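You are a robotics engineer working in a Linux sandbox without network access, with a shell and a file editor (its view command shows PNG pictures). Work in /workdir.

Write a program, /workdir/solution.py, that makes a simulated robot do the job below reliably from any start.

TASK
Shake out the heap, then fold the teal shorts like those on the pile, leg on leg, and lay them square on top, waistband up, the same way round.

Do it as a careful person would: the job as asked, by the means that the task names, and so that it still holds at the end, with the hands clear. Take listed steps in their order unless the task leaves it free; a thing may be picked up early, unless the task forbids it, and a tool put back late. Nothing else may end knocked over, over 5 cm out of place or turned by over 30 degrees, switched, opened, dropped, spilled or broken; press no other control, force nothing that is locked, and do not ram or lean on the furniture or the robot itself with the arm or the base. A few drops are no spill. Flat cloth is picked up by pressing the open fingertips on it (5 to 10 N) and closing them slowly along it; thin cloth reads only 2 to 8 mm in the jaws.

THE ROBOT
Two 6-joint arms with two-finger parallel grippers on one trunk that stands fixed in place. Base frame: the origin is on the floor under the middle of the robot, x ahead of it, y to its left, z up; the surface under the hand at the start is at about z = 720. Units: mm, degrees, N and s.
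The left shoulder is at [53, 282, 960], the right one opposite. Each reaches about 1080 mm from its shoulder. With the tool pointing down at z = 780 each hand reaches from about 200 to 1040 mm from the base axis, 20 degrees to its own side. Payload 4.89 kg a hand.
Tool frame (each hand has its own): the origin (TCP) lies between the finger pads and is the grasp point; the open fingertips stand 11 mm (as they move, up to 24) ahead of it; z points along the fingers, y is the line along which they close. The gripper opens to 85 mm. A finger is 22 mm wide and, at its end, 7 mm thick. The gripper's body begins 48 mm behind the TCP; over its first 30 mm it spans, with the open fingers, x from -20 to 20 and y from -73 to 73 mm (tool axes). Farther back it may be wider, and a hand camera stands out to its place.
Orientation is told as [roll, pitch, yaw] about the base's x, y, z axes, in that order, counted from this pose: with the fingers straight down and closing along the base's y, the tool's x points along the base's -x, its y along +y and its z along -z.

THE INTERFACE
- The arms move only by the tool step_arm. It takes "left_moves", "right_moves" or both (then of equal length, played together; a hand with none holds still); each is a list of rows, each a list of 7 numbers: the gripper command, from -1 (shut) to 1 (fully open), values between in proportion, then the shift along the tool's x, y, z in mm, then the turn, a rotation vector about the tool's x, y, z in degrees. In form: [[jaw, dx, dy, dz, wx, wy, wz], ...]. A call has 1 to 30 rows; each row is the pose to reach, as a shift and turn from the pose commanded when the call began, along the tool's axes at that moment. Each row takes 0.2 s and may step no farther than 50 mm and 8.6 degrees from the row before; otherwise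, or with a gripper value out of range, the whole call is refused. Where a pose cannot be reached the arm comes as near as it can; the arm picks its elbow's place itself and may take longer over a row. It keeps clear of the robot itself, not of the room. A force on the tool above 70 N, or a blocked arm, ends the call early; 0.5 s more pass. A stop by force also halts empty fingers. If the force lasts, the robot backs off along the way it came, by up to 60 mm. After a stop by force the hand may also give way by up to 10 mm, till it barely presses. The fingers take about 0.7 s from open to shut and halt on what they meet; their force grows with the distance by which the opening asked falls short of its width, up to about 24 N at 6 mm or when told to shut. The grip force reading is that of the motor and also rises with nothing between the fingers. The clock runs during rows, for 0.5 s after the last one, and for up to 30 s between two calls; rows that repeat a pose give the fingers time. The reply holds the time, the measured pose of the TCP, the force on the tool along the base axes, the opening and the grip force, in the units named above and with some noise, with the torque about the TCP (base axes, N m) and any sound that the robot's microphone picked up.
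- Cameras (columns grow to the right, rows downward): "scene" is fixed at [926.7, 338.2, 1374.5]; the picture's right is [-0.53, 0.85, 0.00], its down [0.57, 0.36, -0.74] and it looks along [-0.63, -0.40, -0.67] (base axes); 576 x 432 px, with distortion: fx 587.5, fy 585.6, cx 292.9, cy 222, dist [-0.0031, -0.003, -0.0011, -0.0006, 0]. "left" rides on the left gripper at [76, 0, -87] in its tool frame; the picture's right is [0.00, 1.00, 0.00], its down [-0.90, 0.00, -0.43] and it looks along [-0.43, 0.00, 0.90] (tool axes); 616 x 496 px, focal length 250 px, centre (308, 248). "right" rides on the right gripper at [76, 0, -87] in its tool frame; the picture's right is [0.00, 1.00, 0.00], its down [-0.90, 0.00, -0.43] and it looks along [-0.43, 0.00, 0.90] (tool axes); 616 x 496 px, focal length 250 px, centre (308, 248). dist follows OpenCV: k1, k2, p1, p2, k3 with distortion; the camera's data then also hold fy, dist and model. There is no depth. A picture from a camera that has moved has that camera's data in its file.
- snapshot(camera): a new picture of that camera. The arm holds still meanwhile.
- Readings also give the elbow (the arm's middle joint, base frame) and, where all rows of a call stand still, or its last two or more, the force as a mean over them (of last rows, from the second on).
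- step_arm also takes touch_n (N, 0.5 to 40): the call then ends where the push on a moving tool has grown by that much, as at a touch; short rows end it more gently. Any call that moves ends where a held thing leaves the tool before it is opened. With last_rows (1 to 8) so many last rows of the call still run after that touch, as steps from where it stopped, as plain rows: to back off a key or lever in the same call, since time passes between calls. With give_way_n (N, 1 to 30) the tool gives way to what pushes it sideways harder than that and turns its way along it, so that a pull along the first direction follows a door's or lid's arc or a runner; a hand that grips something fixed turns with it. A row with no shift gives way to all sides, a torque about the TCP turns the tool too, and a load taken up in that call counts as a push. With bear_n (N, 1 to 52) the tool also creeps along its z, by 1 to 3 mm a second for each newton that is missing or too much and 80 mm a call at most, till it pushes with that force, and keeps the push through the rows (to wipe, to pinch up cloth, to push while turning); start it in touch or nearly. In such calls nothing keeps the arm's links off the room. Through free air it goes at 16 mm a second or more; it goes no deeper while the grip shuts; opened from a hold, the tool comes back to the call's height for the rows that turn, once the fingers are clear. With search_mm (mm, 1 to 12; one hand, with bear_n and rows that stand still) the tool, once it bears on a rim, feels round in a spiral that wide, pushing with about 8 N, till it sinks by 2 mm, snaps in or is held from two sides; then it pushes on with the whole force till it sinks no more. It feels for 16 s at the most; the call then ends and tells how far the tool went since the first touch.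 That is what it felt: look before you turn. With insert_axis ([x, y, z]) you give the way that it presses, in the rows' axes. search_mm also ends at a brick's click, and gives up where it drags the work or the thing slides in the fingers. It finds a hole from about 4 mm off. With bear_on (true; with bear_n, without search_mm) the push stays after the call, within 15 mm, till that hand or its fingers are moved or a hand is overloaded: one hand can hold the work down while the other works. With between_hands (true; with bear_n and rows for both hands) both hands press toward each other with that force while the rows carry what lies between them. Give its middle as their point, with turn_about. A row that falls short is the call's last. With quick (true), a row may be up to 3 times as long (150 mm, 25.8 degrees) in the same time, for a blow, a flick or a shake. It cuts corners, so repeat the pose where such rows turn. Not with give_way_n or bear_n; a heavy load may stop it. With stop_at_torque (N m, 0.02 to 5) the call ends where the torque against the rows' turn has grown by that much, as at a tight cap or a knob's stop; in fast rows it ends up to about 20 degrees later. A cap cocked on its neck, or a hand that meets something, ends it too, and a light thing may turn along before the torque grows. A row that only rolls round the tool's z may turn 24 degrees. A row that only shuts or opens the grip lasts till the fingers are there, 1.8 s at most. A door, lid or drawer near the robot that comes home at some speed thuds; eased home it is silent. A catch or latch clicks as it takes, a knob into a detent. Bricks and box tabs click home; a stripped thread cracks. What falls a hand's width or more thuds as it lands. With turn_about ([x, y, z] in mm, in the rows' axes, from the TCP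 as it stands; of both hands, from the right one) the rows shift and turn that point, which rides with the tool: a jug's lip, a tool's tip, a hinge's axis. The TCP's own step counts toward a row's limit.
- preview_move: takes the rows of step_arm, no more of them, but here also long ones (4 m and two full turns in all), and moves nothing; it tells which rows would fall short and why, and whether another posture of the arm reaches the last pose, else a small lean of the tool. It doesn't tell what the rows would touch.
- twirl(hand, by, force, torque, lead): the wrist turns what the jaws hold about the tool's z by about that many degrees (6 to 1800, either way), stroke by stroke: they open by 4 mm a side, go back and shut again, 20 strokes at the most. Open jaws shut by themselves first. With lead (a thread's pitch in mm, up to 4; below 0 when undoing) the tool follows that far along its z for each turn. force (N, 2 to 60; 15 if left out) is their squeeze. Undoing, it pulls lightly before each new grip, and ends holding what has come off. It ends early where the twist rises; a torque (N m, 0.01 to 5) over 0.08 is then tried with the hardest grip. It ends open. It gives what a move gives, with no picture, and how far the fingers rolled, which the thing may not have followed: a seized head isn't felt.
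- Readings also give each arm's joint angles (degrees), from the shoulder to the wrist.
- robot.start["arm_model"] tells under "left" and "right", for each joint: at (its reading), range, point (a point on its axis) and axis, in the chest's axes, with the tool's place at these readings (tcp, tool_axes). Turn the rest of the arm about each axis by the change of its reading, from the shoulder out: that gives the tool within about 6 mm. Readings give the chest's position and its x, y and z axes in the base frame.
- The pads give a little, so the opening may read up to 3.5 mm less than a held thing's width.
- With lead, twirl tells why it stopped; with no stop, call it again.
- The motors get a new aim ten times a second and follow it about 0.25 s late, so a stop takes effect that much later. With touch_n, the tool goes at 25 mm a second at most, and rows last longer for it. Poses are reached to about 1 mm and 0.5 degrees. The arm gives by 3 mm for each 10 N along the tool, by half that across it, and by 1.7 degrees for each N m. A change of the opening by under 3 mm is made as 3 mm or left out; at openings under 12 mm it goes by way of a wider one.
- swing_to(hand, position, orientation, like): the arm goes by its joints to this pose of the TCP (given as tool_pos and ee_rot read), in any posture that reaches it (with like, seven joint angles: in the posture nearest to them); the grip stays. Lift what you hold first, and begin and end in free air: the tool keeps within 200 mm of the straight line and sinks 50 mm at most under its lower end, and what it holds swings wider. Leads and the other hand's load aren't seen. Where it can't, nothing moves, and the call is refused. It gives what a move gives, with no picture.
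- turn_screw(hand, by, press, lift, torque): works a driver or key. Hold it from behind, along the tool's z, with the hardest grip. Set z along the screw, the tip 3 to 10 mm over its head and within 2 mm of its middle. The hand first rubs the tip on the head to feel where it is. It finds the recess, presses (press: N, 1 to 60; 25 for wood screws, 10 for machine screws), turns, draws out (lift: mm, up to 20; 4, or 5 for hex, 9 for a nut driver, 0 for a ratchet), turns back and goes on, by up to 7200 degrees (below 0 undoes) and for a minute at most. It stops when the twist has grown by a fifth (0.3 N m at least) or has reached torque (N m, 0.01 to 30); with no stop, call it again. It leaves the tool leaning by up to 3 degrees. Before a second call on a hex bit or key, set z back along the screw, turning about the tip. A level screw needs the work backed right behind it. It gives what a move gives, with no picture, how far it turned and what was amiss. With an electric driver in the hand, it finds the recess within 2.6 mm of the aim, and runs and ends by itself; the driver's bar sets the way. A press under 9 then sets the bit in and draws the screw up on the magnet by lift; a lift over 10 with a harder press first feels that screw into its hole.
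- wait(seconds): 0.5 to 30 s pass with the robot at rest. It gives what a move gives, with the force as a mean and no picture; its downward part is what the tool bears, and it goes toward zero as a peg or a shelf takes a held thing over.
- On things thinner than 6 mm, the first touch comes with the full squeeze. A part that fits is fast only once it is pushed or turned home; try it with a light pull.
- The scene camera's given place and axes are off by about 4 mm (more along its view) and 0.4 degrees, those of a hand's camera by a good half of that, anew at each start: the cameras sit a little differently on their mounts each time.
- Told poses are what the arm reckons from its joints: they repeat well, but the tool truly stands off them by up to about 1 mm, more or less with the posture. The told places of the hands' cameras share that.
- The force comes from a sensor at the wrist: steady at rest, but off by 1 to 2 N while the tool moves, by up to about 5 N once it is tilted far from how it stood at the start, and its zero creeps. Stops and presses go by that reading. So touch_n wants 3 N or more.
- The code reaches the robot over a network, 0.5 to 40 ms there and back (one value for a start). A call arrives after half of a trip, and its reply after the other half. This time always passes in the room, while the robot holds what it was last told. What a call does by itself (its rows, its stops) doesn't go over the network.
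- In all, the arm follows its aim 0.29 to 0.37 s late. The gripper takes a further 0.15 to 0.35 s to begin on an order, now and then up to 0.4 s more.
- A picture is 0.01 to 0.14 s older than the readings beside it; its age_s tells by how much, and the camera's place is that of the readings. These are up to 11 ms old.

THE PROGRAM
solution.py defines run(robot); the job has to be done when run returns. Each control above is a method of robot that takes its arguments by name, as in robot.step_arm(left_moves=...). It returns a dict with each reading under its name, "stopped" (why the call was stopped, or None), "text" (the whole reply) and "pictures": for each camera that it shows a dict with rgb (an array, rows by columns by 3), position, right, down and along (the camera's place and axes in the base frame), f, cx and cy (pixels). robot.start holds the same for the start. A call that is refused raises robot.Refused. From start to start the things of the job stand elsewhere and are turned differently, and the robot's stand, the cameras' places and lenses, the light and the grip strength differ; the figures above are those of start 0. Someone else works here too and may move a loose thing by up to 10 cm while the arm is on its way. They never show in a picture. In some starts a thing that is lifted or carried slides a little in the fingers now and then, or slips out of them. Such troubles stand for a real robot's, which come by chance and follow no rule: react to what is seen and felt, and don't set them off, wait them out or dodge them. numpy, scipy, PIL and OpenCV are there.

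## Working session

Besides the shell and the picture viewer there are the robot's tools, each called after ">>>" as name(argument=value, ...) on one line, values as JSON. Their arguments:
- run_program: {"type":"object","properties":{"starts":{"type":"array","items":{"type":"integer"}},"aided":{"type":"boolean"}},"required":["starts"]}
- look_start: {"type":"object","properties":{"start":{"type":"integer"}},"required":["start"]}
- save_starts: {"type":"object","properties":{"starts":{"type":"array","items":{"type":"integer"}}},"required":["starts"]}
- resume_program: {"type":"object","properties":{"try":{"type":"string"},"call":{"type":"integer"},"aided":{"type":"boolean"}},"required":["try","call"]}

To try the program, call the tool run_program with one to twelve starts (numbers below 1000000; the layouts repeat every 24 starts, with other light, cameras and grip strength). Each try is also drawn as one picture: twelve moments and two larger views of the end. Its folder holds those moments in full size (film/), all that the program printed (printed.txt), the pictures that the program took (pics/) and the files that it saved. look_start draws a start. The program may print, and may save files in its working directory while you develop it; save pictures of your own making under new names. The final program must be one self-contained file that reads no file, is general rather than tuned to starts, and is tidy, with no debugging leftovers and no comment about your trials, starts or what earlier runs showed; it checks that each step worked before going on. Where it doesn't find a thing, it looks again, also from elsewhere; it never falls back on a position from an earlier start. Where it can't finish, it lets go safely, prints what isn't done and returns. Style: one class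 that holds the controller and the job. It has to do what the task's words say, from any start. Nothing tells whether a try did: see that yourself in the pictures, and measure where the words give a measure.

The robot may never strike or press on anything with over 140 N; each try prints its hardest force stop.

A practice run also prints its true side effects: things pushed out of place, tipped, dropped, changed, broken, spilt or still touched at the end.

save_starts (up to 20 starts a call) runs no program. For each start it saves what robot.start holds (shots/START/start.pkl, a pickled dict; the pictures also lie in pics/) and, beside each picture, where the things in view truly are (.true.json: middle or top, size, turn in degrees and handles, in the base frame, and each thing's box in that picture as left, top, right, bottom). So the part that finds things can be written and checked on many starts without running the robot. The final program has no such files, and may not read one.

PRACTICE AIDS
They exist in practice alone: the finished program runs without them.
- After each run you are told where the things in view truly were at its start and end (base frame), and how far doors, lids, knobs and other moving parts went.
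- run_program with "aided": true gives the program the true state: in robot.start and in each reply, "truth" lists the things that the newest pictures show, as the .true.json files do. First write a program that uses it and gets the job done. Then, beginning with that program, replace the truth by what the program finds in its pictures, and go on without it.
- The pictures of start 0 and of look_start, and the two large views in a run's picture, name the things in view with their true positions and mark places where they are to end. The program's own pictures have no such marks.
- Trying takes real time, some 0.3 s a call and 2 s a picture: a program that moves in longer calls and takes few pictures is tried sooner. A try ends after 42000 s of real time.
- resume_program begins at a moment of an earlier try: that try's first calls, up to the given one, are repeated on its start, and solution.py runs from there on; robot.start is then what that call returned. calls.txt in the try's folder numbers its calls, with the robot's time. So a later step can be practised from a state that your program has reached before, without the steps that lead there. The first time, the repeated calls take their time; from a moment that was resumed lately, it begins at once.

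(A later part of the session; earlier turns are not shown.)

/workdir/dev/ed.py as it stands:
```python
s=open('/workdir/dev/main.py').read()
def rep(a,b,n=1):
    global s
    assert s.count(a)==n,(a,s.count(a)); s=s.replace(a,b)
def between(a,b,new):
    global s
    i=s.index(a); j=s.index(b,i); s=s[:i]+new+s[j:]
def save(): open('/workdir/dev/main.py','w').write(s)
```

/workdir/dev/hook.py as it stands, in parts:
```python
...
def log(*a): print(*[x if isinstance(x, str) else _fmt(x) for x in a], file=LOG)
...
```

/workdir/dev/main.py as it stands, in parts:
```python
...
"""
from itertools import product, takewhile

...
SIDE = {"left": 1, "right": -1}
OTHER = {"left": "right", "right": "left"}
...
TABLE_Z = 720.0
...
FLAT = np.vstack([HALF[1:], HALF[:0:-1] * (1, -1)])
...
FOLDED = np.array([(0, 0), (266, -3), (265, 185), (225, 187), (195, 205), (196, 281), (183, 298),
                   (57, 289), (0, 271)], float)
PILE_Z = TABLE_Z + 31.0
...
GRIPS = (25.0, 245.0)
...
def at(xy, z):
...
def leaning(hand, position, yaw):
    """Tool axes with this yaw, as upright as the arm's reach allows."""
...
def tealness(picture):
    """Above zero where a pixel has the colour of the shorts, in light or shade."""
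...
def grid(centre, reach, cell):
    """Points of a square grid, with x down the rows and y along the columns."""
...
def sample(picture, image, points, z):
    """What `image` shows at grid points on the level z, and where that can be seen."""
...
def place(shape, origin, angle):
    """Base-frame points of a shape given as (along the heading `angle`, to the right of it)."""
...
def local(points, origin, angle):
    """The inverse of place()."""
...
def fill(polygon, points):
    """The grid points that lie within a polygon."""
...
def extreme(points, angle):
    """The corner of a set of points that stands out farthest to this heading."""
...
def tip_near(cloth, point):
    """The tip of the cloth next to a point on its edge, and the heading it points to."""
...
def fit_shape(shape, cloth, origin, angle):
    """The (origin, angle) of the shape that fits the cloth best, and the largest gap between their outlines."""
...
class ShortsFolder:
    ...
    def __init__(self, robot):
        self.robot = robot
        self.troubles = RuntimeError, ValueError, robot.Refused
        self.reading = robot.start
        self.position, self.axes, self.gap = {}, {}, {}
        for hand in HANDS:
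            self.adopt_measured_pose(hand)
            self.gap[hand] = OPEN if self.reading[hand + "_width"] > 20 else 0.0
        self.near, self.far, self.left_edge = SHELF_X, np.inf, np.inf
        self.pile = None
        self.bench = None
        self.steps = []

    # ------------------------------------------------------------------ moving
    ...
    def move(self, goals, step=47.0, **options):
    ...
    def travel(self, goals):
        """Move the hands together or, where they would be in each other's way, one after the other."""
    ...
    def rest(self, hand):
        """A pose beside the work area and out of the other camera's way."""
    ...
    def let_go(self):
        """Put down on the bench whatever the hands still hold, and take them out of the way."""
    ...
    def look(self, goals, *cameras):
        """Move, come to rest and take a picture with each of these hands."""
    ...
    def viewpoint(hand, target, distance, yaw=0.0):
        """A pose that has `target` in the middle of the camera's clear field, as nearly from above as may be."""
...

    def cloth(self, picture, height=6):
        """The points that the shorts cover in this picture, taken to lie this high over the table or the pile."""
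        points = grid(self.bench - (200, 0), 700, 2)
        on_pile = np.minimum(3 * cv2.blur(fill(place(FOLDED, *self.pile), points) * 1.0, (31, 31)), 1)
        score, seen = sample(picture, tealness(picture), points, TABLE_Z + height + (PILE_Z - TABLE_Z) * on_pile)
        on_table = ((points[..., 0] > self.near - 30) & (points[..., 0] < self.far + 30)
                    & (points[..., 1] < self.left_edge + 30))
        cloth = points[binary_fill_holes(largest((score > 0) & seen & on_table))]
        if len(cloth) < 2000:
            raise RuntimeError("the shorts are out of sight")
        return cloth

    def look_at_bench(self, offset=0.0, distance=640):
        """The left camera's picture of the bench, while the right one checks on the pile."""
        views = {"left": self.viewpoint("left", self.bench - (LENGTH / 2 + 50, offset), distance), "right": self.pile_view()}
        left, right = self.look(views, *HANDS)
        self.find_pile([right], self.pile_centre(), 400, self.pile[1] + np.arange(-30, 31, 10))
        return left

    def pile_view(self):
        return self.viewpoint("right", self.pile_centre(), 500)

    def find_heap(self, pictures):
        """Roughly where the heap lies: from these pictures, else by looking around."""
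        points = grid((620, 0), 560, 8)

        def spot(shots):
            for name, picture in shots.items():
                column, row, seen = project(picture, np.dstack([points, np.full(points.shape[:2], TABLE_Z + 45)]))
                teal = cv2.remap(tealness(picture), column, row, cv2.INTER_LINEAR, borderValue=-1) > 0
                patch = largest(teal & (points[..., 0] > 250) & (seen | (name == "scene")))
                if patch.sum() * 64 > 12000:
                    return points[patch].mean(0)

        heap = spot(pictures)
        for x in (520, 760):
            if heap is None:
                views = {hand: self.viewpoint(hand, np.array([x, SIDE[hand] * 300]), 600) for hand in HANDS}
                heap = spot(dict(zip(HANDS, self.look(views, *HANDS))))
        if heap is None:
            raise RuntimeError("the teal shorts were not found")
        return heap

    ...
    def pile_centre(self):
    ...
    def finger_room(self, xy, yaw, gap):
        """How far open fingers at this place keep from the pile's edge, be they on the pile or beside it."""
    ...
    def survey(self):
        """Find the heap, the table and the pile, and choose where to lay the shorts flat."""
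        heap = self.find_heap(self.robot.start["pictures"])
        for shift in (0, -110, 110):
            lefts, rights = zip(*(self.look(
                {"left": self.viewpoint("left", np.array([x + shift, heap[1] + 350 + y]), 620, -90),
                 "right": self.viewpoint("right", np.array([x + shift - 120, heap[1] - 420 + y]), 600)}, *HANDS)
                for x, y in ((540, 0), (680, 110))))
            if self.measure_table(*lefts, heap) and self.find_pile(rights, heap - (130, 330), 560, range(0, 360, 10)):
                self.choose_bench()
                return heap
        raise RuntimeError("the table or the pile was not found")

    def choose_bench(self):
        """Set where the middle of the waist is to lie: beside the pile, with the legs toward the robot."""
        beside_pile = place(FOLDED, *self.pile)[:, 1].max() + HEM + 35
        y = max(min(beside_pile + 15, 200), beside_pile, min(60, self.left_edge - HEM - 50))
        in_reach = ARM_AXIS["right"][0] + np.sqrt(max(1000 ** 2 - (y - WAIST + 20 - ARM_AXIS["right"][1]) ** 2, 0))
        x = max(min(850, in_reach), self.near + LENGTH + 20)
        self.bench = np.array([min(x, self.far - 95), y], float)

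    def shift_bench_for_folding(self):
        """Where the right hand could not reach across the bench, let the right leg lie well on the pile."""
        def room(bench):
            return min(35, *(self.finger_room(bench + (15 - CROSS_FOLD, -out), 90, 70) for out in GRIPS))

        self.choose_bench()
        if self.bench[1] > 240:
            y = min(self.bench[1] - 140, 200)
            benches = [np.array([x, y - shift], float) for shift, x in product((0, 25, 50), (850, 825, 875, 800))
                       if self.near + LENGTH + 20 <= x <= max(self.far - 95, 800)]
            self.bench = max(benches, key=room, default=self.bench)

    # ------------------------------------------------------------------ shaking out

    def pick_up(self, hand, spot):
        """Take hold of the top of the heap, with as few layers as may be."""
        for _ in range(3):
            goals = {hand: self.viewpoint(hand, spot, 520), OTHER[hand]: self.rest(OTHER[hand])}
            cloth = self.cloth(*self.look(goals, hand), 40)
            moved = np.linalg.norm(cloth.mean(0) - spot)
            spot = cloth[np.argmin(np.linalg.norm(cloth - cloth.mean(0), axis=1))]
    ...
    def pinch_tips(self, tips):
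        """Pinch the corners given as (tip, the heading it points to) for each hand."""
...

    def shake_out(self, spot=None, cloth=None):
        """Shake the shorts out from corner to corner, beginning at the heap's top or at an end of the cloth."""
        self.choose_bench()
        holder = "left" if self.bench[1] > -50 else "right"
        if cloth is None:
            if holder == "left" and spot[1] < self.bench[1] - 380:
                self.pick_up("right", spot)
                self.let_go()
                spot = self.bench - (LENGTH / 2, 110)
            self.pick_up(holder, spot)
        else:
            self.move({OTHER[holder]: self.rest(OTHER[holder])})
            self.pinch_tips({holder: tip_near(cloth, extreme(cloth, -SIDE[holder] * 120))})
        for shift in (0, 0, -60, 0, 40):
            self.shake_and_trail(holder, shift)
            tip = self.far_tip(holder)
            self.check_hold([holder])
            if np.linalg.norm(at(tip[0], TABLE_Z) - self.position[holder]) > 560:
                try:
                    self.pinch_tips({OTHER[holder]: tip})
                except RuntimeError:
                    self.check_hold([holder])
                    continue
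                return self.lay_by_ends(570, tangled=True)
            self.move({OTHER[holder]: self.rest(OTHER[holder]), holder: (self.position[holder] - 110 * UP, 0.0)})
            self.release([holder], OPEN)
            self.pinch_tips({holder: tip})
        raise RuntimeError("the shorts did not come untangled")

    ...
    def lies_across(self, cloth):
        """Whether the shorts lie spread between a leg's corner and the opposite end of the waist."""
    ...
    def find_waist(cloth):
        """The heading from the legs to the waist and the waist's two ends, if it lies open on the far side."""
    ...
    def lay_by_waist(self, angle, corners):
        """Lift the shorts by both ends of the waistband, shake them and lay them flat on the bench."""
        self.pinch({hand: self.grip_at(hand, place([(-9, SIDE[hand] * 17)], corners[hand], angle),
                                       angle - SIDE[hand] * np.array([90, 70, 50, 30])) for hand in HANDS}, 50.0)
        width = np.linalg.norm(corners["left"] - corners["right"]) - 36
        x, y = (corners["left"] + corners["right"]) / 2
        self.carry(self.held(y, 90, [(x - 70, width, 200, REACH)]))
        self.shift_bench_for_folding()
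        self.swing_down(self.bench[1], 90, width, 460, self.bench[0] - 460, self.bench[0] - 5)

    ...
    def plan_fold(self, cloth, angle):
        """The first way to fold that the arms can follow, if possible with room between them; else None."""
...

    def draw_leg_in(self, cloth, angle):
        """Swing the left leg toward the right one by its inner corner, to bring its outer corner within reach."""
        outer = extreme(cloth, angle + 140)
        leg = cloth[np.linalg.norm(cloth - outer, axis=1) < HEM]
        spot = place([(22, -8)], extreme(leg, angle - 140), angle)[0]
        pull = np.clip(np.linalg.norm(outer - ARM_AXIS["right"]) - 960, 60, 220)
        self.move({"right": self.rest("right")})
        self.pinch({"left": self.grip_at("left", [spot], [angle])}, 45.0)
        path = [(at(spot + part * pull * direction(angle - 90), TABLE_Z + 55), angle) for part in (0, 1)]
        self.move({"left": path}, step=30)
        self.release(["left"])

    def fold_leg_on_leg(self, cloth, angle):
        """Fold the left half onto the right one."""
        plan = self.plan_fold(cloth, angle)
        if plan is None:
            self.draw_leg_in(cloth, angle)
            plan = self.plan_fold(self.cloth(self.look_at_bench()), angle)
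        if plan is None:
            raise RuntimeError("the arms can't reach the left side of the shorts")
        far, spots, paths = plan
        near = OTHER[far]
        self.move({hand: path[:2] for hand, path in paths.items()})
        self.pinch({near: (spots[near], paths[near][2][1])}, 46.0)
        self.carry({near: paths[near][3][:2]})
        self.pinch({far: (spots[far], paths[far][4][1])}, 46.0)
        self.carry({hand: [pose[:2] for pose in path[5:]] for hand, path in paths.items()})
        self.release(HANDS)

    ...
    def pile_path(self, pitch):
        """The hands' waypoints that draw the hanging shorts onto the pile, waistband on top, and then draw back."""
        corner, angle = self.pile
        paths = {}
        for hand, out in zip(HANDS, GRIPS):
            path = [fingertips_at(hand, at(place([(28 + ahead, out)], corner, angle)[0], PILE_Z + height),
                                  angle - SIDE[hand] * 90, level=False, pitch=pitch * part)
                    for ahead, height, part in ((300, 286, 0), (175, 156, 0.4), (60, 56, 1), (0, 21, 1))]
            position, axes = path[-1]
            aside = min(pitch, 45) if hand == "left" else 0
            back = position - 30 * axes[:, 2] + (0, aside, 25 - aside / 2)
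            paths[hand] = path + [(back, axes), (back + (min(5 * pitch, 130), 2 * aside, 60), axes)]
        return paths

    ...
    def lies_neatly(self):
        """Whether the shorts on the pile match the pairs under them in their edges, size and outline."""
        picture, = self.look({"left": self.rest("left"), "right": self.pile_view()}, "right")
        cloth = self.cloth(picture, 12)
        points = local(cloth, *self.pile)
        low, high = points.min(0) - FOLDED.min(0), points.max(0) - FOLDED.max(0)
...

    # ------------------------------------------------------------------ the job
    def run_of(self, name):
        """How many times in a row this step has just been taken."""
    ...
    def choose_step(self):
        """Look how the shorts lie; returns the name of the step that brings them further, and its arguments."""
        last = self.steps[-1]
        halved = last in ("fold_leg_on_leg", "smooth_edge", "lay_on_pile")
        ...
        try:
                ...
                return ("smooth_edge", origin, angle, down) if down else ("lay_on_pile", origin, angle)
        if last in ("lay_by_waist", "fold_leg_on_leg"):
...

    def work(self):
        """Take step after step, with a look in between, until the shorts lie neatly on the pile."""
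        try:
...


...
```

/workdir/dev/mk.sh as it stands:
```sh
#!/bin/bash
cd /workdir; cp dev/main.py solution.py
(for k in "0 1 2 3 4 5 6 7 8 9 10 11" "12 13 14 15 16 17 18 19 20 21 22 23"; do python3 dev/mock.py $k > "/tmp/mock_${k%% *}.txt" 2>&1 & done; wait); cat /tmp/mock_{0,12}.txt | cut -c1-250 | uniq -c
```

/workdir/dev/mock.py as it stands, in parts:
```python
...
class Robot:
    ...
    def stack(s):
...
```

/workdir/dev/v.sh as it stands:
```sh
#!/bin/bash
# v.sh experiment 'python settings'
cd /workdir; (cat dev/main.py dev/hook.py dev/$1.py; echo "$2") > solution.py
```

View /workdir/pics/m.png

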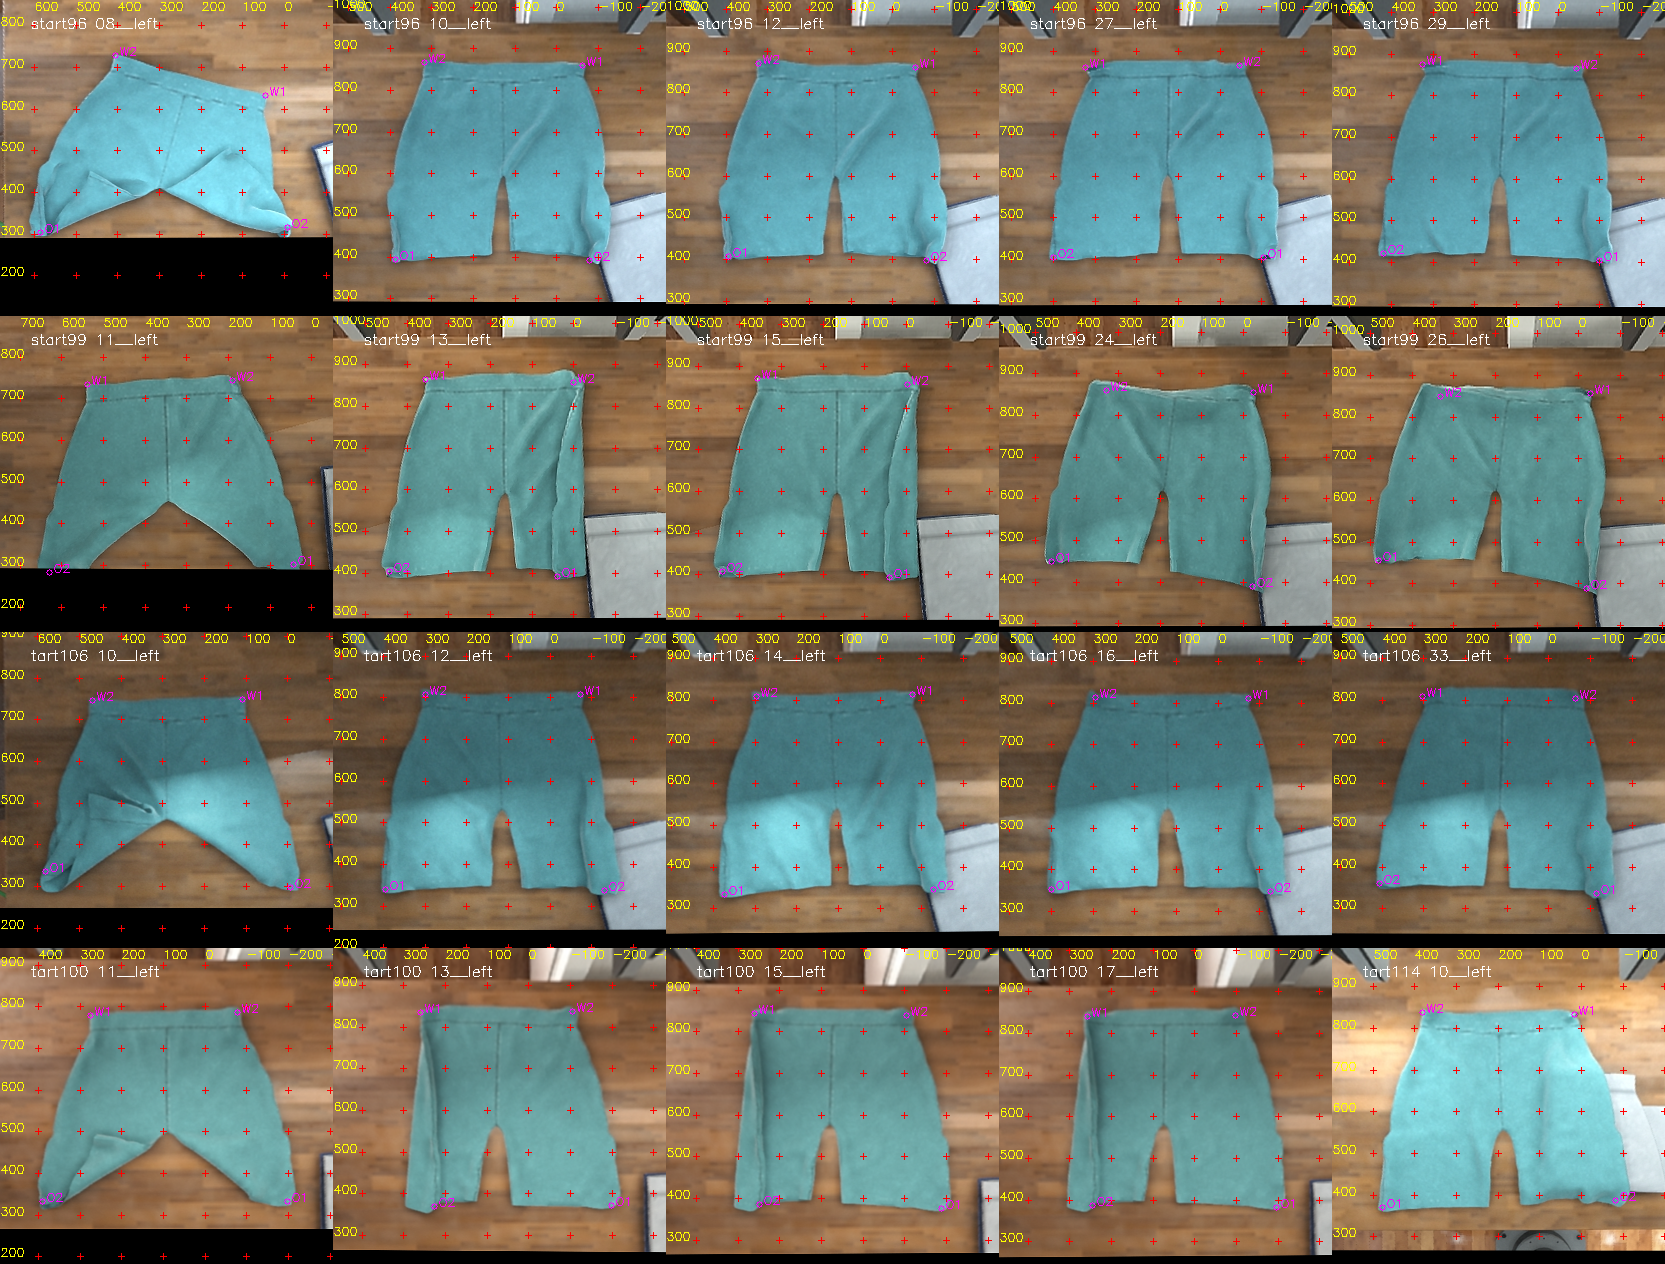

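```bash
cd /workdir && cp dev/main.py dev/main_v5.py && cat > /tmp/e6.py <<'EOF'
exec(open('/workdir/dev/ed.py').read())
rep("[:, 1].max() + HEM + 35\n        y = max(min(beside_pile + 15, 200)","[:, 1].max() + HEM + 22\n        y = max(min(beside_pile + 28, 200)")
between('    def shift_bench_for_folding','    # ------------------------------------------------------------------ shaking out','''    def shift_bench_onto_pile(self):
        """Bring the bench so far to the right that the right leg lies on the pile, clear of where it is pinched."""
        def room(bench):
            return min(35, *(self.finger_room(bench + (15 - CROSS_FOLD, -out), 90, 70) for out in GRIPS))

        edge = place(FOLDED, *self.pile)[:, 1].max()
        benches = [np.array([min(x, self.far - 95), edge + out]) for out, x in product((110, 90), (850, 825, 875, 800))
                   if x >= self.near + LENGTH + 20]
        self.bench = max(benches, key=room, default=self.bench)

''')
rep('''        self.shift_bench_for_folding()
''','''        self.choose_bench()
        if self.bench[1] > self.last_foldable:
            self.shift_bench_onto_pile()
''')
rep('''        self.bench = None
''','''        self.bench = None
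        self.last_foldable = 275.0
''')
between('    def draw_leg_in','    def fold_leg_on_leg','')
between('        plan = self.plan_fold(cloth, angle)\n        if plan is None:\n            self.draw','        far, spots, paths = plan','''        plan = self.plan_fold(cloth, angle)
        if plan is None:
            self.last_foldable = max(self.bench[1] - 20, 200)
            raise RuntimeError("the arms can't reach the left side of the shorts")
''')
rep('''        views = {"left": self.viewpoint("left", self.bench - (LENGTH / 2 + 50, offset), distance), "right": self.pile_view()}
''','''        middle = self.bench - (LENGTH / 2 + 50, offset)
        pile = np.minimum(self.pile_centre(), (np.inf, middle[1] - 330))
        views = {"left": self.viewpoint("left", middle, distance), "right": self.viewpoint("right", pile, 500)}
''')
between('    def pile_view(self):','    def find_heap','')
rep('''"right": self.pile_view()}, "right")
        cloth = self.cloth(picture, 12)
        points = local(cloth, *self.pile)
        low, high = points.min(0) - FOLDED.min(0), points.max(0) - FOLDED.max(0)
        return fit_shape(FOLDED, cloth, *self.pile)[2] < 40 and np.abs([low, high, high - low]).max() < 23
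''','''"right": view}, "right")
        cloth = self.cloth(picture, level=PILE_Z + 10)
        points = local(cloth, *self.pile)
        low, high = points.min(0) - FOLDED.min(0) + 4, points.max(0) - FOLDED.max(0) - 4
        return fit_shape(FOLDED, cloth, *self.pile)[2] < 40 and np.abs([low, high, high - low]).max() < 21
''')
rep('''        picture, = self.look({"left": self.rest("left"),''','''        view = self.viewpoint("right", self.pile_centre(), 500)
        picture, = self.look({"left": self.rest("left"),''')
between('    def cloth(self','        on_table =','''    def cloth(self, picture, height=6, level=None):
        """The points that the shorts cover in this picture, on a level or this high over table and pile."""
        points = grid(self.bench - (200, 0), 700, 2)
        on_pile = np.minimum(3 * cv2.blur(fill(place(FOLDED, *self.pile), points) * 1.0, (31, 31)), 1)
        heights = level or TABLE_Z + height + (PILE_Z - TABLE_Z) * on_pile
        score, seen = sample(picture, tealness(picture), points, heights)
''')
rep("place([(28 + ahead, out)]","place([(31 + ahead, out)]")
between('        if cloth is None:\n            if holder','        for shift in (0, 0','''        self.take_hold(holder, spot, cloth)
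''')
rep('''    def shake_out(self, spot=None, cloth=None):
        """Shake the shorts out from corner to corner, beginning at the heap's top or at an end of the cloth."""''','''    def take_hold(self, hand, spot, cloth):
        """Take spread cloth by an end if that can be done, else the heap at `spot` by its top."""
        if cloth is not None and np.ptp(cloth[:, 1]) > 450:
            self.travel({OTHER[hand]: self.rest(OTHER[hand])})
            with suppress(RuntimeError):
                return self.pinch_tips({hand: tip_near(cloth, extreme(cloth, -SIDE[hand] * 120))})
        if hand == "left" and spot[1] < self.bench[1] - 260:
            self.pick_up("right", spot)
            self.let_go()
            spot = self.bench - (LENGTH / 2, 110)
        self.pick_up(hand, spot)

    def shake_out(self, spot, cloth=None):
        """Shake the shorts out from corner to corner, and lay them down by the two that lie farthest apart."""''')
rep("from itertools import","from contextlib import suppress\nfrom itertools import")
between('        if last in ("lay_by_waist", "fold_leg_on_leg"):','    def work(self):','''        nearly_flat = True
        if last in ("lay_by_waist", "fold_leg_on_leg"):
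            _, angle, gap = fit_shape(FLAT, cloth, self.bench, 0.0)
            nearly_flat = gap < 55
            if gap < min(26 + 3 * self.steps.count("lay_by_waist"), 42) and self.run_of("fold_leg_on_leg") < 2:
                return "fold_leg_on_leg", cloth, angle
        if self.steps[::-1].index("shake_out") < 8:
            legs_apart = self.legs_apart(cloth)
            waist = self.find_waist(cloth) if nearly_flat and (legs_apart or last == "lay_by_waist") else None
            if waist and self.run_of("lay_by_waist") < 3:
                return "lay_by_waist", *waist
            if (legs_apart and self.run_of("take_both_legs") < 2) or (last == "shake_out" and self.lies_across(cloth)):
                return "take_both_legs", cloth
        return "shake_out", cloth.mean(0), cloth if self.run_of("shake_out") < 3 else None

''')
save()
EOF
python3 /tmp/e6.py; dev/mk.sh | grep -v "Done" | awk '{print $2,$3,$6,$7,$8}' | tr '\n' ' '; tail -5 runs/052_start114/calls.txt
cat > dev/x7.py <<'EOF'
def topz(job, tag):
    view = job.viewpoint("right", job.pile_centre(), 500); job.robot.stack.append('lies_neatly')
    job.look({"right": view}, "right"); job.robot.stack.pop(); log(tag)
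def press(job, spot, yaw, gap, force):
    xy = place([spot], *job.pile)[0]; ax = leaning('right', at(xy, PILE_Z + 40), job.pile[1] + yaw)
    job.move({'right': [(at(xy, PILE_Z + h) - 17 * ax[:, 2], ax, gap) for h in (110, 50)]})
    job.move({'right': (at(xy, PILE_Z + 8) - 17 * ax[:, 2], ax, gap)}, touch_n=force); log('pressed', job.position['right'], np.array(job.reading['right_ft_force']))
    job.move({'right': (at(xy, PILE_Z + 110) - 17 * ax[:, 2], ax, gap)})
def pat(job):
    job.near, job.far, job.left_edge = 329, 1115, 933; job.pile = (np.array([425., 90]), -2.); job.bench = np.array([825., 200])
    topz(job, 'before')
    press(job, (248, 160), 0, 0., 6); topz(job, 'waist corner')
    press(job, (20, 245), 0, 25., 6); topz(job, 'fold right')
    press(job, (20, 25), 0, 25., 6); topz(job, 'fold left')
    press(job, (15, 135), 0, 85., 6); topz(job, 'fold middle')
EOF
dev/v.sh x7 "dev_job=pat"
```

```text
Trying again: can't reach the 0 done [875. 45.]  1 done [850. 110.]  2 done [850. 145.]  3 done [875. 91.]  4 done [820. 78.]  5 done [816. 110.]  6 done [850. 175.]  7 done [850. 79.]  8 done [820. 102.]  9 done [850. 106.]  10 done [840. 249.]  11 done [850. 150.]  12 done [ 850. -114.] 13 done [850. 60.]  14 done [850. 197.]  15 done [850. 114.]  16 done [850. 151.]  17 done [850. 138.]  18 done [825. 196.]  19 done [808. 200.]  20 done [812. 200.]  21 done [850. 216.]  22 done [914. 143.]  23 done [840. 200.]  191 191.7 s step_arm
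192 191.7 s preview_move
193 191.8 s preview_move
194 195.2 s step_arm
195 195.2 s snapshot
```

```bash
cd /workdir; wc -l dev/main.py; sed -n 1,420p dev/main.py
```

```text
996 dev/main.py
"""Shake out the teal shorts, fold them like the pairs on the pile and lay them on top.

The heap is lifted and shaken, and the hands take its lowest corner in turn until they hold both
legs. Laid down like that, the shorts show their waistband; by it they are shaken again and laid
flat. They are folded leg on leg, picked up along the cross fold and drawn onto the pile.
Lengths are in mm and angles in degrees, in the robot's base frame.
"""
from contextlib import suppress
from itertools import product, takewhile

import cv2
import numpy as np
from scipy.ndimage import binary_fill_holes
from scipy.optimize import least_squares
from scipy.spatial import cKDTree
from scipy.spatial.transform import Rotation

HANDS = ("left", "right")
SIDE = {"left": 1, "right": -1}
OTHER = {"left": "right", "right": "left"}
UP = np.array([0.0, 0.0, 1.0])

# The robot and its table.
TABLE_Z = 720.0
SHELF_X = 160.0
SHOULDER_Z = 960.0
ARM_AXIS = {"left": np.array([60.0, 420.0]), "right": np.array([60.0, -420.0])}
CAMERA_IN_TOOL = np.array([76.0, 0.0, -87.0])
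FINGERTIP = 24.0
OPEN = 85.0
# How far an arm may be stretched, and how far if it is to move briskly.
REACH, BRISK = 788.0, 725.0
# Outer corners of a hand's body, camera and wrist in its tool frame.
HAND_BODY = np.array([(x, side * y, z) for side in (1, -1) for x, y, z in (
    (22, 70, -48), (-22, 70, -48), (100, 25, -87), (60, 25, -120), (-60, 25, -120), (25, 60, -120), (-25, 60, -120),
    (60, 60, -200), (-60, 60, -200))])
# Furniture beside the table stands up to about this level, and may overhang its far edge.
FURNITURE_Z = TABLE_Z + 215.0
OVERHANG = 25.0

# Half of the flat shorts, as (up from the waist, out from the centre seam), and the whole of them.
HALF = np.array([(0, 0), (0, 183), (-40, 184), (-70, 203), (-165, 243), (-265, 274), (-465, 303),
                 (-465, 52), (-285, 10)], float)
FLAT = np.vstack([HALF[1:], HALF[:0:-1] * (1, -1)])
WAIST, LENGTH, HEM, CROTCH, CROSS_FOLD = 183.0, 465.0, 303.0, 285.0, 259.0
# A folded pair, as (from the cross fold to the waistband, out from the centre fold).
FOLDED = np.array([(0, 0), (266, -3), (265, 185), (225, 187), (195, 205), (196, 281), (183, 298),
                   (57, 289), (0, 271)], float)
PILE_Z = TABLE_Z + 31.0
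# Where the left and the right hand hold the cross fold, out from the centre fold.
GRIPS = (25.0, 245.0)
MOST_STEPS = 36


def side_seam(down):
    """How far out from the centre seam the side edge lies, this far below the waist."""
    return np.interp(down, -HALF[1:7, 0], HALF[1:7, 1])


def direction(angle):
    return np.array([np.cos(np.radians(angle)), np.sin(np.radians(angle))])


def heading(vector):
    return np.degrees(np.arctan2(vector[1], vector[0]))


def wrap(angle):
    return (angle + 180) % 360 - 180


def at(xy, z):
    return np.array([xy[0], xy[1], z], float)


def tool(yaw, lean=0.0, toward=None):
    """Tool axes with the fingers down, then swung by `lean` to the heading `toward` (or `yaw`)."""
    axis = at(direction((yaw if toward is None else toward) - 90), 0)
    turn = Rotation.from_rotvec(axis * lean, degrees=True) * Rotation.from_euler("z", yaw, degrees=True)
    return turn.as_matrix() @ np.diag([-1.0, 1.0, -1.0])


def yaw_of(axes):
    return heading((axes[1, 1], -axes[0, 1]))


def span(hand, position, axes):
    """How far out from the shoulder, and how far above it, the forearm ends in this pose."""
    wrist = position - 242 * axes[:, 2]
    offset = wrist[:2] - ARM_AXIS[hand]
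    radius = max(np.linalg.norm(offset), 134.0)
    pan = heading(offset) + SIDE[hand] * np.degrees(np.arcsin(133.3 / radius))
    link = np.cross(axes[:, 2], at(direction(pan + 90), 0))
    link *= 100 / np.linalg.norm(link)
    return np.sqrt(radius ** 2 - 133.3 ** 2) - link[:2] @ direction(pan), wrist[2] - link[2] - SHOULDER_Z


def within_reach(hand, position, axes):
    out, up = span(hand, position, axes)
    return out > 180 and np.hypot(out, up) < REACH


def leaning(hand, position, yaw):
    """Tool axes with this yaw, as upright as the arm's reach allows."""
    offset = position[:2] - ARM_AXIS[hand]
    toward = heading(offset) + (180 if np.linalg.norm(offset) < 350 else 0)
    for lean in range(0, 91, 2):
        axes = tool(yaw, lean, toward)
        if within_reach(hand, position, axes):
            break
    return axes


def fingertips_at(hand, tip, yaw, least=0, level=True, pitch=0.0, reach=REACH):
    """The pose with the shut fingertips at `tip`, leaning outward as the reach demands.

    With `level` it leans only about the fingers' closing line; `pitch` swings them toward the robot.
    """
    swing = Rotation.from_euler("y", pitch, degrees=True).as_matrix()
    toward = heading(tip[:2] - ARM_AXIS[hand])
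    if level:
        toward = yaw if abs(wrap(toward - yaw)) < 90 else yaw + 180
    inward = not level and not pitch and np.linalg.norm(tip[:2] - ARM_AXIS[hand]) < 350
    for lean in range(least, 70, 3):
        axes = swing @ tool(yaw, -lean if inward else lean, toward)
        position = tip - FINGERTIP * axes[:, 2]
        out, up = span(hand, position, axes)
        if np.hypot(out, up) < reach and (out > 180 or not inward):
            break
    return position, axes


def project(picture, points):
    """Pixel columns and rows of points, and whether they are in view and clear of the fingers."""
    offset = points - picture["position"]
    depth = np.maximum(offset @ picture["along"], 1.0)
    across = picture["f"] * (offset @ picture["right"]) / depth
    down = picture["f"] * (offset @ picture["down"]) / depth
    column, row = across + picture["cx"], down + picture["cy"]
    clear = (down < 22) | ((abs(across) < 70) & (down < 135))
    seen = clear & (row > 1) & (column > 1) & (column < picture["rgb"].shape[1] - 2)
    return column.astype(np.float32), row.astype(np.float32), seen


def log_colour(picture):
    return np.log(cv2.GaussianBlur(picture["rgb"].astype(np.float32), (0, 0), 0.7) + 6)


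def tealness(picture):
    """Above zero where a pixel has the colour of the shorts, in light or shade."""
    red, green, blue = np.moveaxis(log_colour(picture), -1, 0)
    bluer = blue - green
    return (green - red - np.maximum(bluer, 0) - np.maximum(bluer - 0.12, 0)
            - np.maximum(-bluer - 0.08, 0) - 0.17)


def largest(mask):
    count, labels, stats, _ = cv2.connectedComponentsWithStats(mask.astype(np.uint8))
    return labels == 1 + np.argmax(stats[1:, cv2.CC_STAT_AREA]) if count > 1 else mask


def grid(centre, reach, cell):
    """Points of a square grid, with x down the rows and y along the columns."""
    steps = np.arange(-reach, reach + cell, cell, dtype=float)
    return np.stack(np.meshgrid(centre[0] + steps, centre[1] + steps, indexing="ij"), -1)


def sample(picture, image, points, z):
    """What `image` shows at grid points on the level z, and where that can be seen."""
    column, row, seen = project(picture, np.dstack([points, np.full(points.shape[:2], z)]))
    return cv2.remap(image, column, row, cv2.INTER_LINEAR), seen


def place(shape, origin, angle):
    """Base-frame points of a shape given as (along the heading `angle`, to the right of it)."""
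    return origin + np.asarray(shape, float) @ np.array([direction(angle), direction(angle - 90)])


def local(points, origin, angle):
    """The inverse of place()."""
    return (points - origin) @ np.array([direction(angle), direction(angle - 90)]).T


def fill(polygon, points):
    """The grid points that lie within a polygon."""
    cell = points[1, 0, 0] - points[0, 0, 0]
    corners = np.round((polygon - points[0, 0])[:, ::-1] / cell * 16).astype(np.int32)
    return cv2.fillPoly(np.zeros(points.shape[:2], np.uint8), [corners], 1, shift=4) > 0


def extreme(points, angle):
    """The corner of a set of points that stands out farthest to this heading."""
    reach = points @ direction(angle)
    return points[reach > reach.max() - 3].mean(0) + 1.5 * direction(angle)


def tip_near(cloth, point):
    """The tip of the cloth next to a point on its edge, and the heading it points to."""
    distance = np.linalg.norm(cloth - point, axis=1)
    distance -= distance.min()
    angle = heading(point - cloth[distance < 60].mean(0))
    return extreme(cloth[distance < 40], angle), angle


def outline(cloth):
    return cloth[cKDTree(cloth).query_ball_point(cloth, 2.5, return_length=True) < 5]


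def fit_shape(shape, cloth, origin, angle):
    """The (origin, angle) of the shape that fits the cloth best, and the largest gap between their outlines."""
    rim, sides = outline(cloth), np.roll(shape, -1, 0) - shape

    def gaps(pose):
        offsets = local(rim, pose[:2], pose[2])[:, None] - shape
        parts = np.clip((offsets * sides).sum(-1) / (sides ** 2).sum(-1), 0, 1)
        return np.linalg.norm(offsets - parts[..., None] * sides, axis=-1).min(1)

    pose = least_squares(gaps, [*origin, angle], loss="soft_l1", f_scale=4.0, max_nfev=60).x
    missing = cKDTree(rim).query(place(shape, pose[:2], pose[2]))[0]
    return pose[:2], pose[2], max(gaps(pose).max(), missing.max())


class ShortsFolder:
    """The controller of both arms, and the job. A step that goes wrong raises RuntimeError."""

    def __init__(self, robot):
        self.robot = robot
        self.troubles = RuntimeError, ValueError, robot.Refused
        self.reading = robot.start
        self.position, self.axes, self.gap = {}, {}, {}
        for hand in HANDS:
            self.adopt_measured_pose(hand)
            self.gap[hand] = OPEN if self.reading[hand + "_width"] > 20 else 0.0
        self.near, self.far, self.left_edge = SHELF_X, np.inf, np.inf
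        self.pile = None
        self.bench = None
        self.last_foldable = 275.0
        self.steps = []

    # ------------------------------------------------------------------ moving

    def adopt_measured_pose(self, hand):
        self.position[hand] = np.array(self.reading[hand + "_tool_pos"], float)
        turn = Rotation.from_euler("xyz", self.reading[hand + "_ee_rot"], degrees=True)
        self.axes[hand] = turn.as_matrix() @ tool(0)

    def rows(self, tracks):
        """The step_arm arguments for tracks of (position, axes, gap)."""
        moves = {}
        for hand, track in tracks.items():
            back = self.axes[hand].T
            moves[hand + "_moves"] = [
                [gap / OPEN * 2 - 1, *(back @ (position - self.position[hand])).tolist(),
                 *Rotation.from_matrix(back @ axes).as_rotvec(degrees=True).tolist()]
                for position, axes, gap in track]
        return moves

    def clear(self, position, axes, slack=0.0):
        """Whether a hand in this pose keeps off the table and off what stands beside it."""
        body = position + HAND_BODY @ axes.T
        low = np.vstack([body[body[:, 2] < FURNITURE_Z], position + FINGERTIP * axes[:, 2]])
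        inside = (low[:, :2].max(0) < (self.far - OVERHANG + slack, self.left_edge + 25 + slack)).all()
        return body[:, 2].min() > TABLE_Z + 12 and (inside or low[:, 2].min() > FURNITURE_Z)

    def preview(self, tracks):
        return self.robot.preview_move(**self.rows(tracks))["text"]

    def play(self, tracks, **options):
        """Run tracks of equal length, one row for each pose, and check that they were followed."""
        if not all(self.clear(position, axes, 8) for track in tracks.values() for position, axes, _ in track):
            raise RuntimeError("a hand would come too near to the furniture")
        for first in range(0, len(next(iter(tracks.values()))), 30):
            part = {hand: track[first:first + 30] for hand, track in tracks.items()}
            if "bear_n" not in options and "meet the other arm" in self.preview(part):
                raise RuntimeError("the arms are in each other's way")
            self.reading = self.robot.step_arm(**self.rows(part), **options)
            stopped, missed = self.reading["stopped"], 0.0
            for hand, track in part.items():
                self.position[hand], self.axes[hand], self.gap[hand] = track[-1]
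                missed = max(missed, np.linalg.norm(self.position[hand] - self.reading[hand + "_tool_pos"]))
            short = "out of reach" in self.reading["text"] or (missed > 25 and not options)
            if stopped or short or "bear_n" in options or "touch_n" in options:
                for hand in HANDS if stopped else part:
                    self.adopt_measured_pose(hand)
            if stopped and "left the tool" in stopped and all(self.gap.values()):
                return self.move({hand: track[-1] for hand, track in tracks.items()}, **options)
            if stopped and ("touch_n" not in options or "passed its limit" in stopped):
                raise RuntimeError(stopped)
            if short and missed > 25:
                raise RuntimeError("an arm fell short of its goal")

    def waypoints(self, goals):
        """Complete goals, given as (position[, yaw or axes[, gap]]) or lists of those."""
        goals = {hand: goal if isinstance(goal, list) else [goal] for hand, goal in goals.items()}
        count = max(map(len, goals.values()))
        paths = {}
        for hand, goal in goals.items():
            axes, gap, paths[hand] = self.axes[hand], self.gap[hand], []
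            for position, *rest in goal + goal[-1:] * (count - len(goal)):
                position = np.array(position, float)
                if rest:
                    axes = rest[0] if np.ndim(rest[0]) else leaning(hand, position, rest[0])
                gap = rest[1] if len(rest) > 1 else gap
                paths[hand].append((position, axes, gap))
        return paths

    def tracks(self, goals, step=47.0, twist=8.0):
        """Poses, at most `step` and `twist` apart, that take the hands together through their waypoints."""
        paths = self.waypoints(goals)
        last = {hand: (self.position[hand], self.axes[hand]) for hand in paths}
        tracks = {hand: [] for hand in paths}
        for stage in zip(*paths.values()):
            legs, count = {}, 1
            for hand, (position, axes, gap) in zip(paths, stage):
                shift = position - last[hand][0]
                turn = Rotation.from_matrix(last[hand][1].T @ axes).as_rotvec()
                legs[hand] = (*last[hand], shift, turn, gap)
                last[hand] = position, axes
                count = max(count, np.linalg.norm(shift) / step, np.degrees(np.linalg.norm(turn)) / twist)
            for part in np.linspace(0, 1, int(np.ceil(count)) + 1)[1:]:
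                for hand, (position, axes, shift, turn, gap) in legs.items():
                    turned = axes @ Rotation.from_rotvec(turn * part).as_matrix()
                    tracks[hand].append((position + shift * part, turned, gap))
        return tracks

    def move(self, goals, step=47.0, **options):
        self.play(self.tracks(goals, step), **options)

    def can(self, goals, margin=0.0):
        """Whether the arms would get through these waypoints, clear of the room and, by a margin, of each other."""
        tracks = self.tracks(goals)
        if not all(self.clear(position, axes) for track in tracks.values() for position, axes, _ in track):
            return False
        stride = (len(next(iter(tracks.values()))) + 29) // 30
        parts = [{hand: track[first::stride] for hand, track in tracks.items()} for first in range(stride)]
        if any("fall short" in self.preview(part) for part in parts):
            return False
        shifts = margin * np.array([(0, -1, 0), (1, 0, 0), (-1, 0, 0), (0, 0, 1), (0, 0, -1)]) if margin else []
        shifted = ({hand: [(position + SIDE[hand] * shift, *rest) for position, *rest in track]
                    for hand, track in part.items()} for shift in shifts for part in parts)
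        return not any("meet the other arm" in self.preview(part) for part in shifted)

    def travel(self, goals):
        """Move the hands together or, where they would be in each other's way, one after the other."""
        if len(goals) == 1 or self.can(goals):
            return self.move(goals)
        for hand in sorted(goals, key=lambda hand: not self.can({hand: goals[hand]})):
            self.move({hand: goals[hand]})

    def first_possible(self, choices):
        """The first of these goals for both hands that leaves some room between the arms, else that can be reached."""
        possible = []
        for goals in filter(self.can, choices):
            if self.can(goals, 8):
                return goals
            possible.append(goals)
        if not possible:
            raise RuntimeError("the arms can't reach the place")
        return possible[-1]

    def set_gap(self, hands, gap):
        self.move({hand: (self.position[hand], self.axes[hand], gap) for hand in hands})

    def holds(self, hand, least=0.35):
        return self.gap[hand] == 0 and self.reading[hand + "_width"] > least

    def check_hold(self, hands, least=0.35):
        if not all(self.holds(hand, least) for hand in hands):
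            raise RuntimeError("there is no cloth between the fingers")

    def grip_at(self, hand, spots, yaws, gap=50.0):
        """The (xy, axes) of a pinch at the first of these spots and yaws that level fingertips can get at."""
        for xy, yaw in product(spots, yaws):
            if self.finger_room(xy, yaw, gap) < 12:
                continue
            for lean in sorted(range(-36, 37, 3), key=abs):
                axes = tool(yaw, lean)
                low, high = (at(xy, self.level(xy) + height) - 17 * axes[:, 2] for height in (5, 75))
                if within_reach(hand, low, axes) and within_reach(hand, high, axes) and self.clear(low, axes):
                    return xy, axes
        raise RuntimeError("a corner of the shorts is out of reach")

    def pinch(self, spots, gap):
        """Feel down to flat cloth, at (xy, axes) for each hand, press the fingertips on it and shut them."""
        def above(*heights):
            return {hand: [(at(xy, self.level(xy) + height) - 17 * axes[:, 2], axes, gap) for height in heights]
                    for hand, (xy, axes) in spots.items()}

        near_furniture = any(xy[0] > self.far - 130 for xy, _ in spots.values())
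        self.move(above(160) if near_furniture else above(75, 42))
        self.move(above(9), touch_n=7)
        if any(self.position[hand][2] > goal[0][0][2] + 16 for hand, goal in above(9).items()):
            raise RuntimeError("something is in the fingers' way")
        self.play({hand: [(self.position[hand], self.axes[hand], width) for width in (gap, gap, 0.0)]
                   for hand in spots}, bear_n=7.5)
        if not all(self.holds(hand, 1.3) for hand in spots):
            self.release(list(spots), gap)
            raise RuntimeError("the fingers did not catch the cloth")

    def shake(self, hands, times=3, stroke=(0, 0, -145)):
        if min(self.reading[hand + "_tool_pos"][2] for hand in hands) < TABLE_Z + 400:
            raise RuntimeError("the hands are too low to shake")
        self.play({hand: [(self.position[hand] + shift, self.axes[hand], 0.0) for shift in (stroke, 0) * times]
                   for hand in hands}, quick=True)
        self.check_hold(hands)

    def release(self, hands, gap=50.0):
        """Open the fingers and draw them up out of the cloth."""
        self.set_gap(hands, gap)
        self.move({hand: (self.position[hand] + 110 * UP, self.lifted_axes(hand, 110)) for hand in hands})

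    def lifted_axes(self, hand, rise):
        """The present tool axes, or ones that lean more where those can't be kept that much higher."""
        position, axes = self.position[hand] + rise * UP, self.axes[hand]
        return axes if within_reach(hand, position, axes) else leaning(hand, position, yaw_of(axes))

    def rest(self, hand):
        """A pose beside the work area and out of the other camera's way."""
        y = self.bench[1] + 420 if hand == "left" else self.bench[1] - 520
        return np.array([480.0, y, TABLE_Z + 400]), 0.0, OPEN
```

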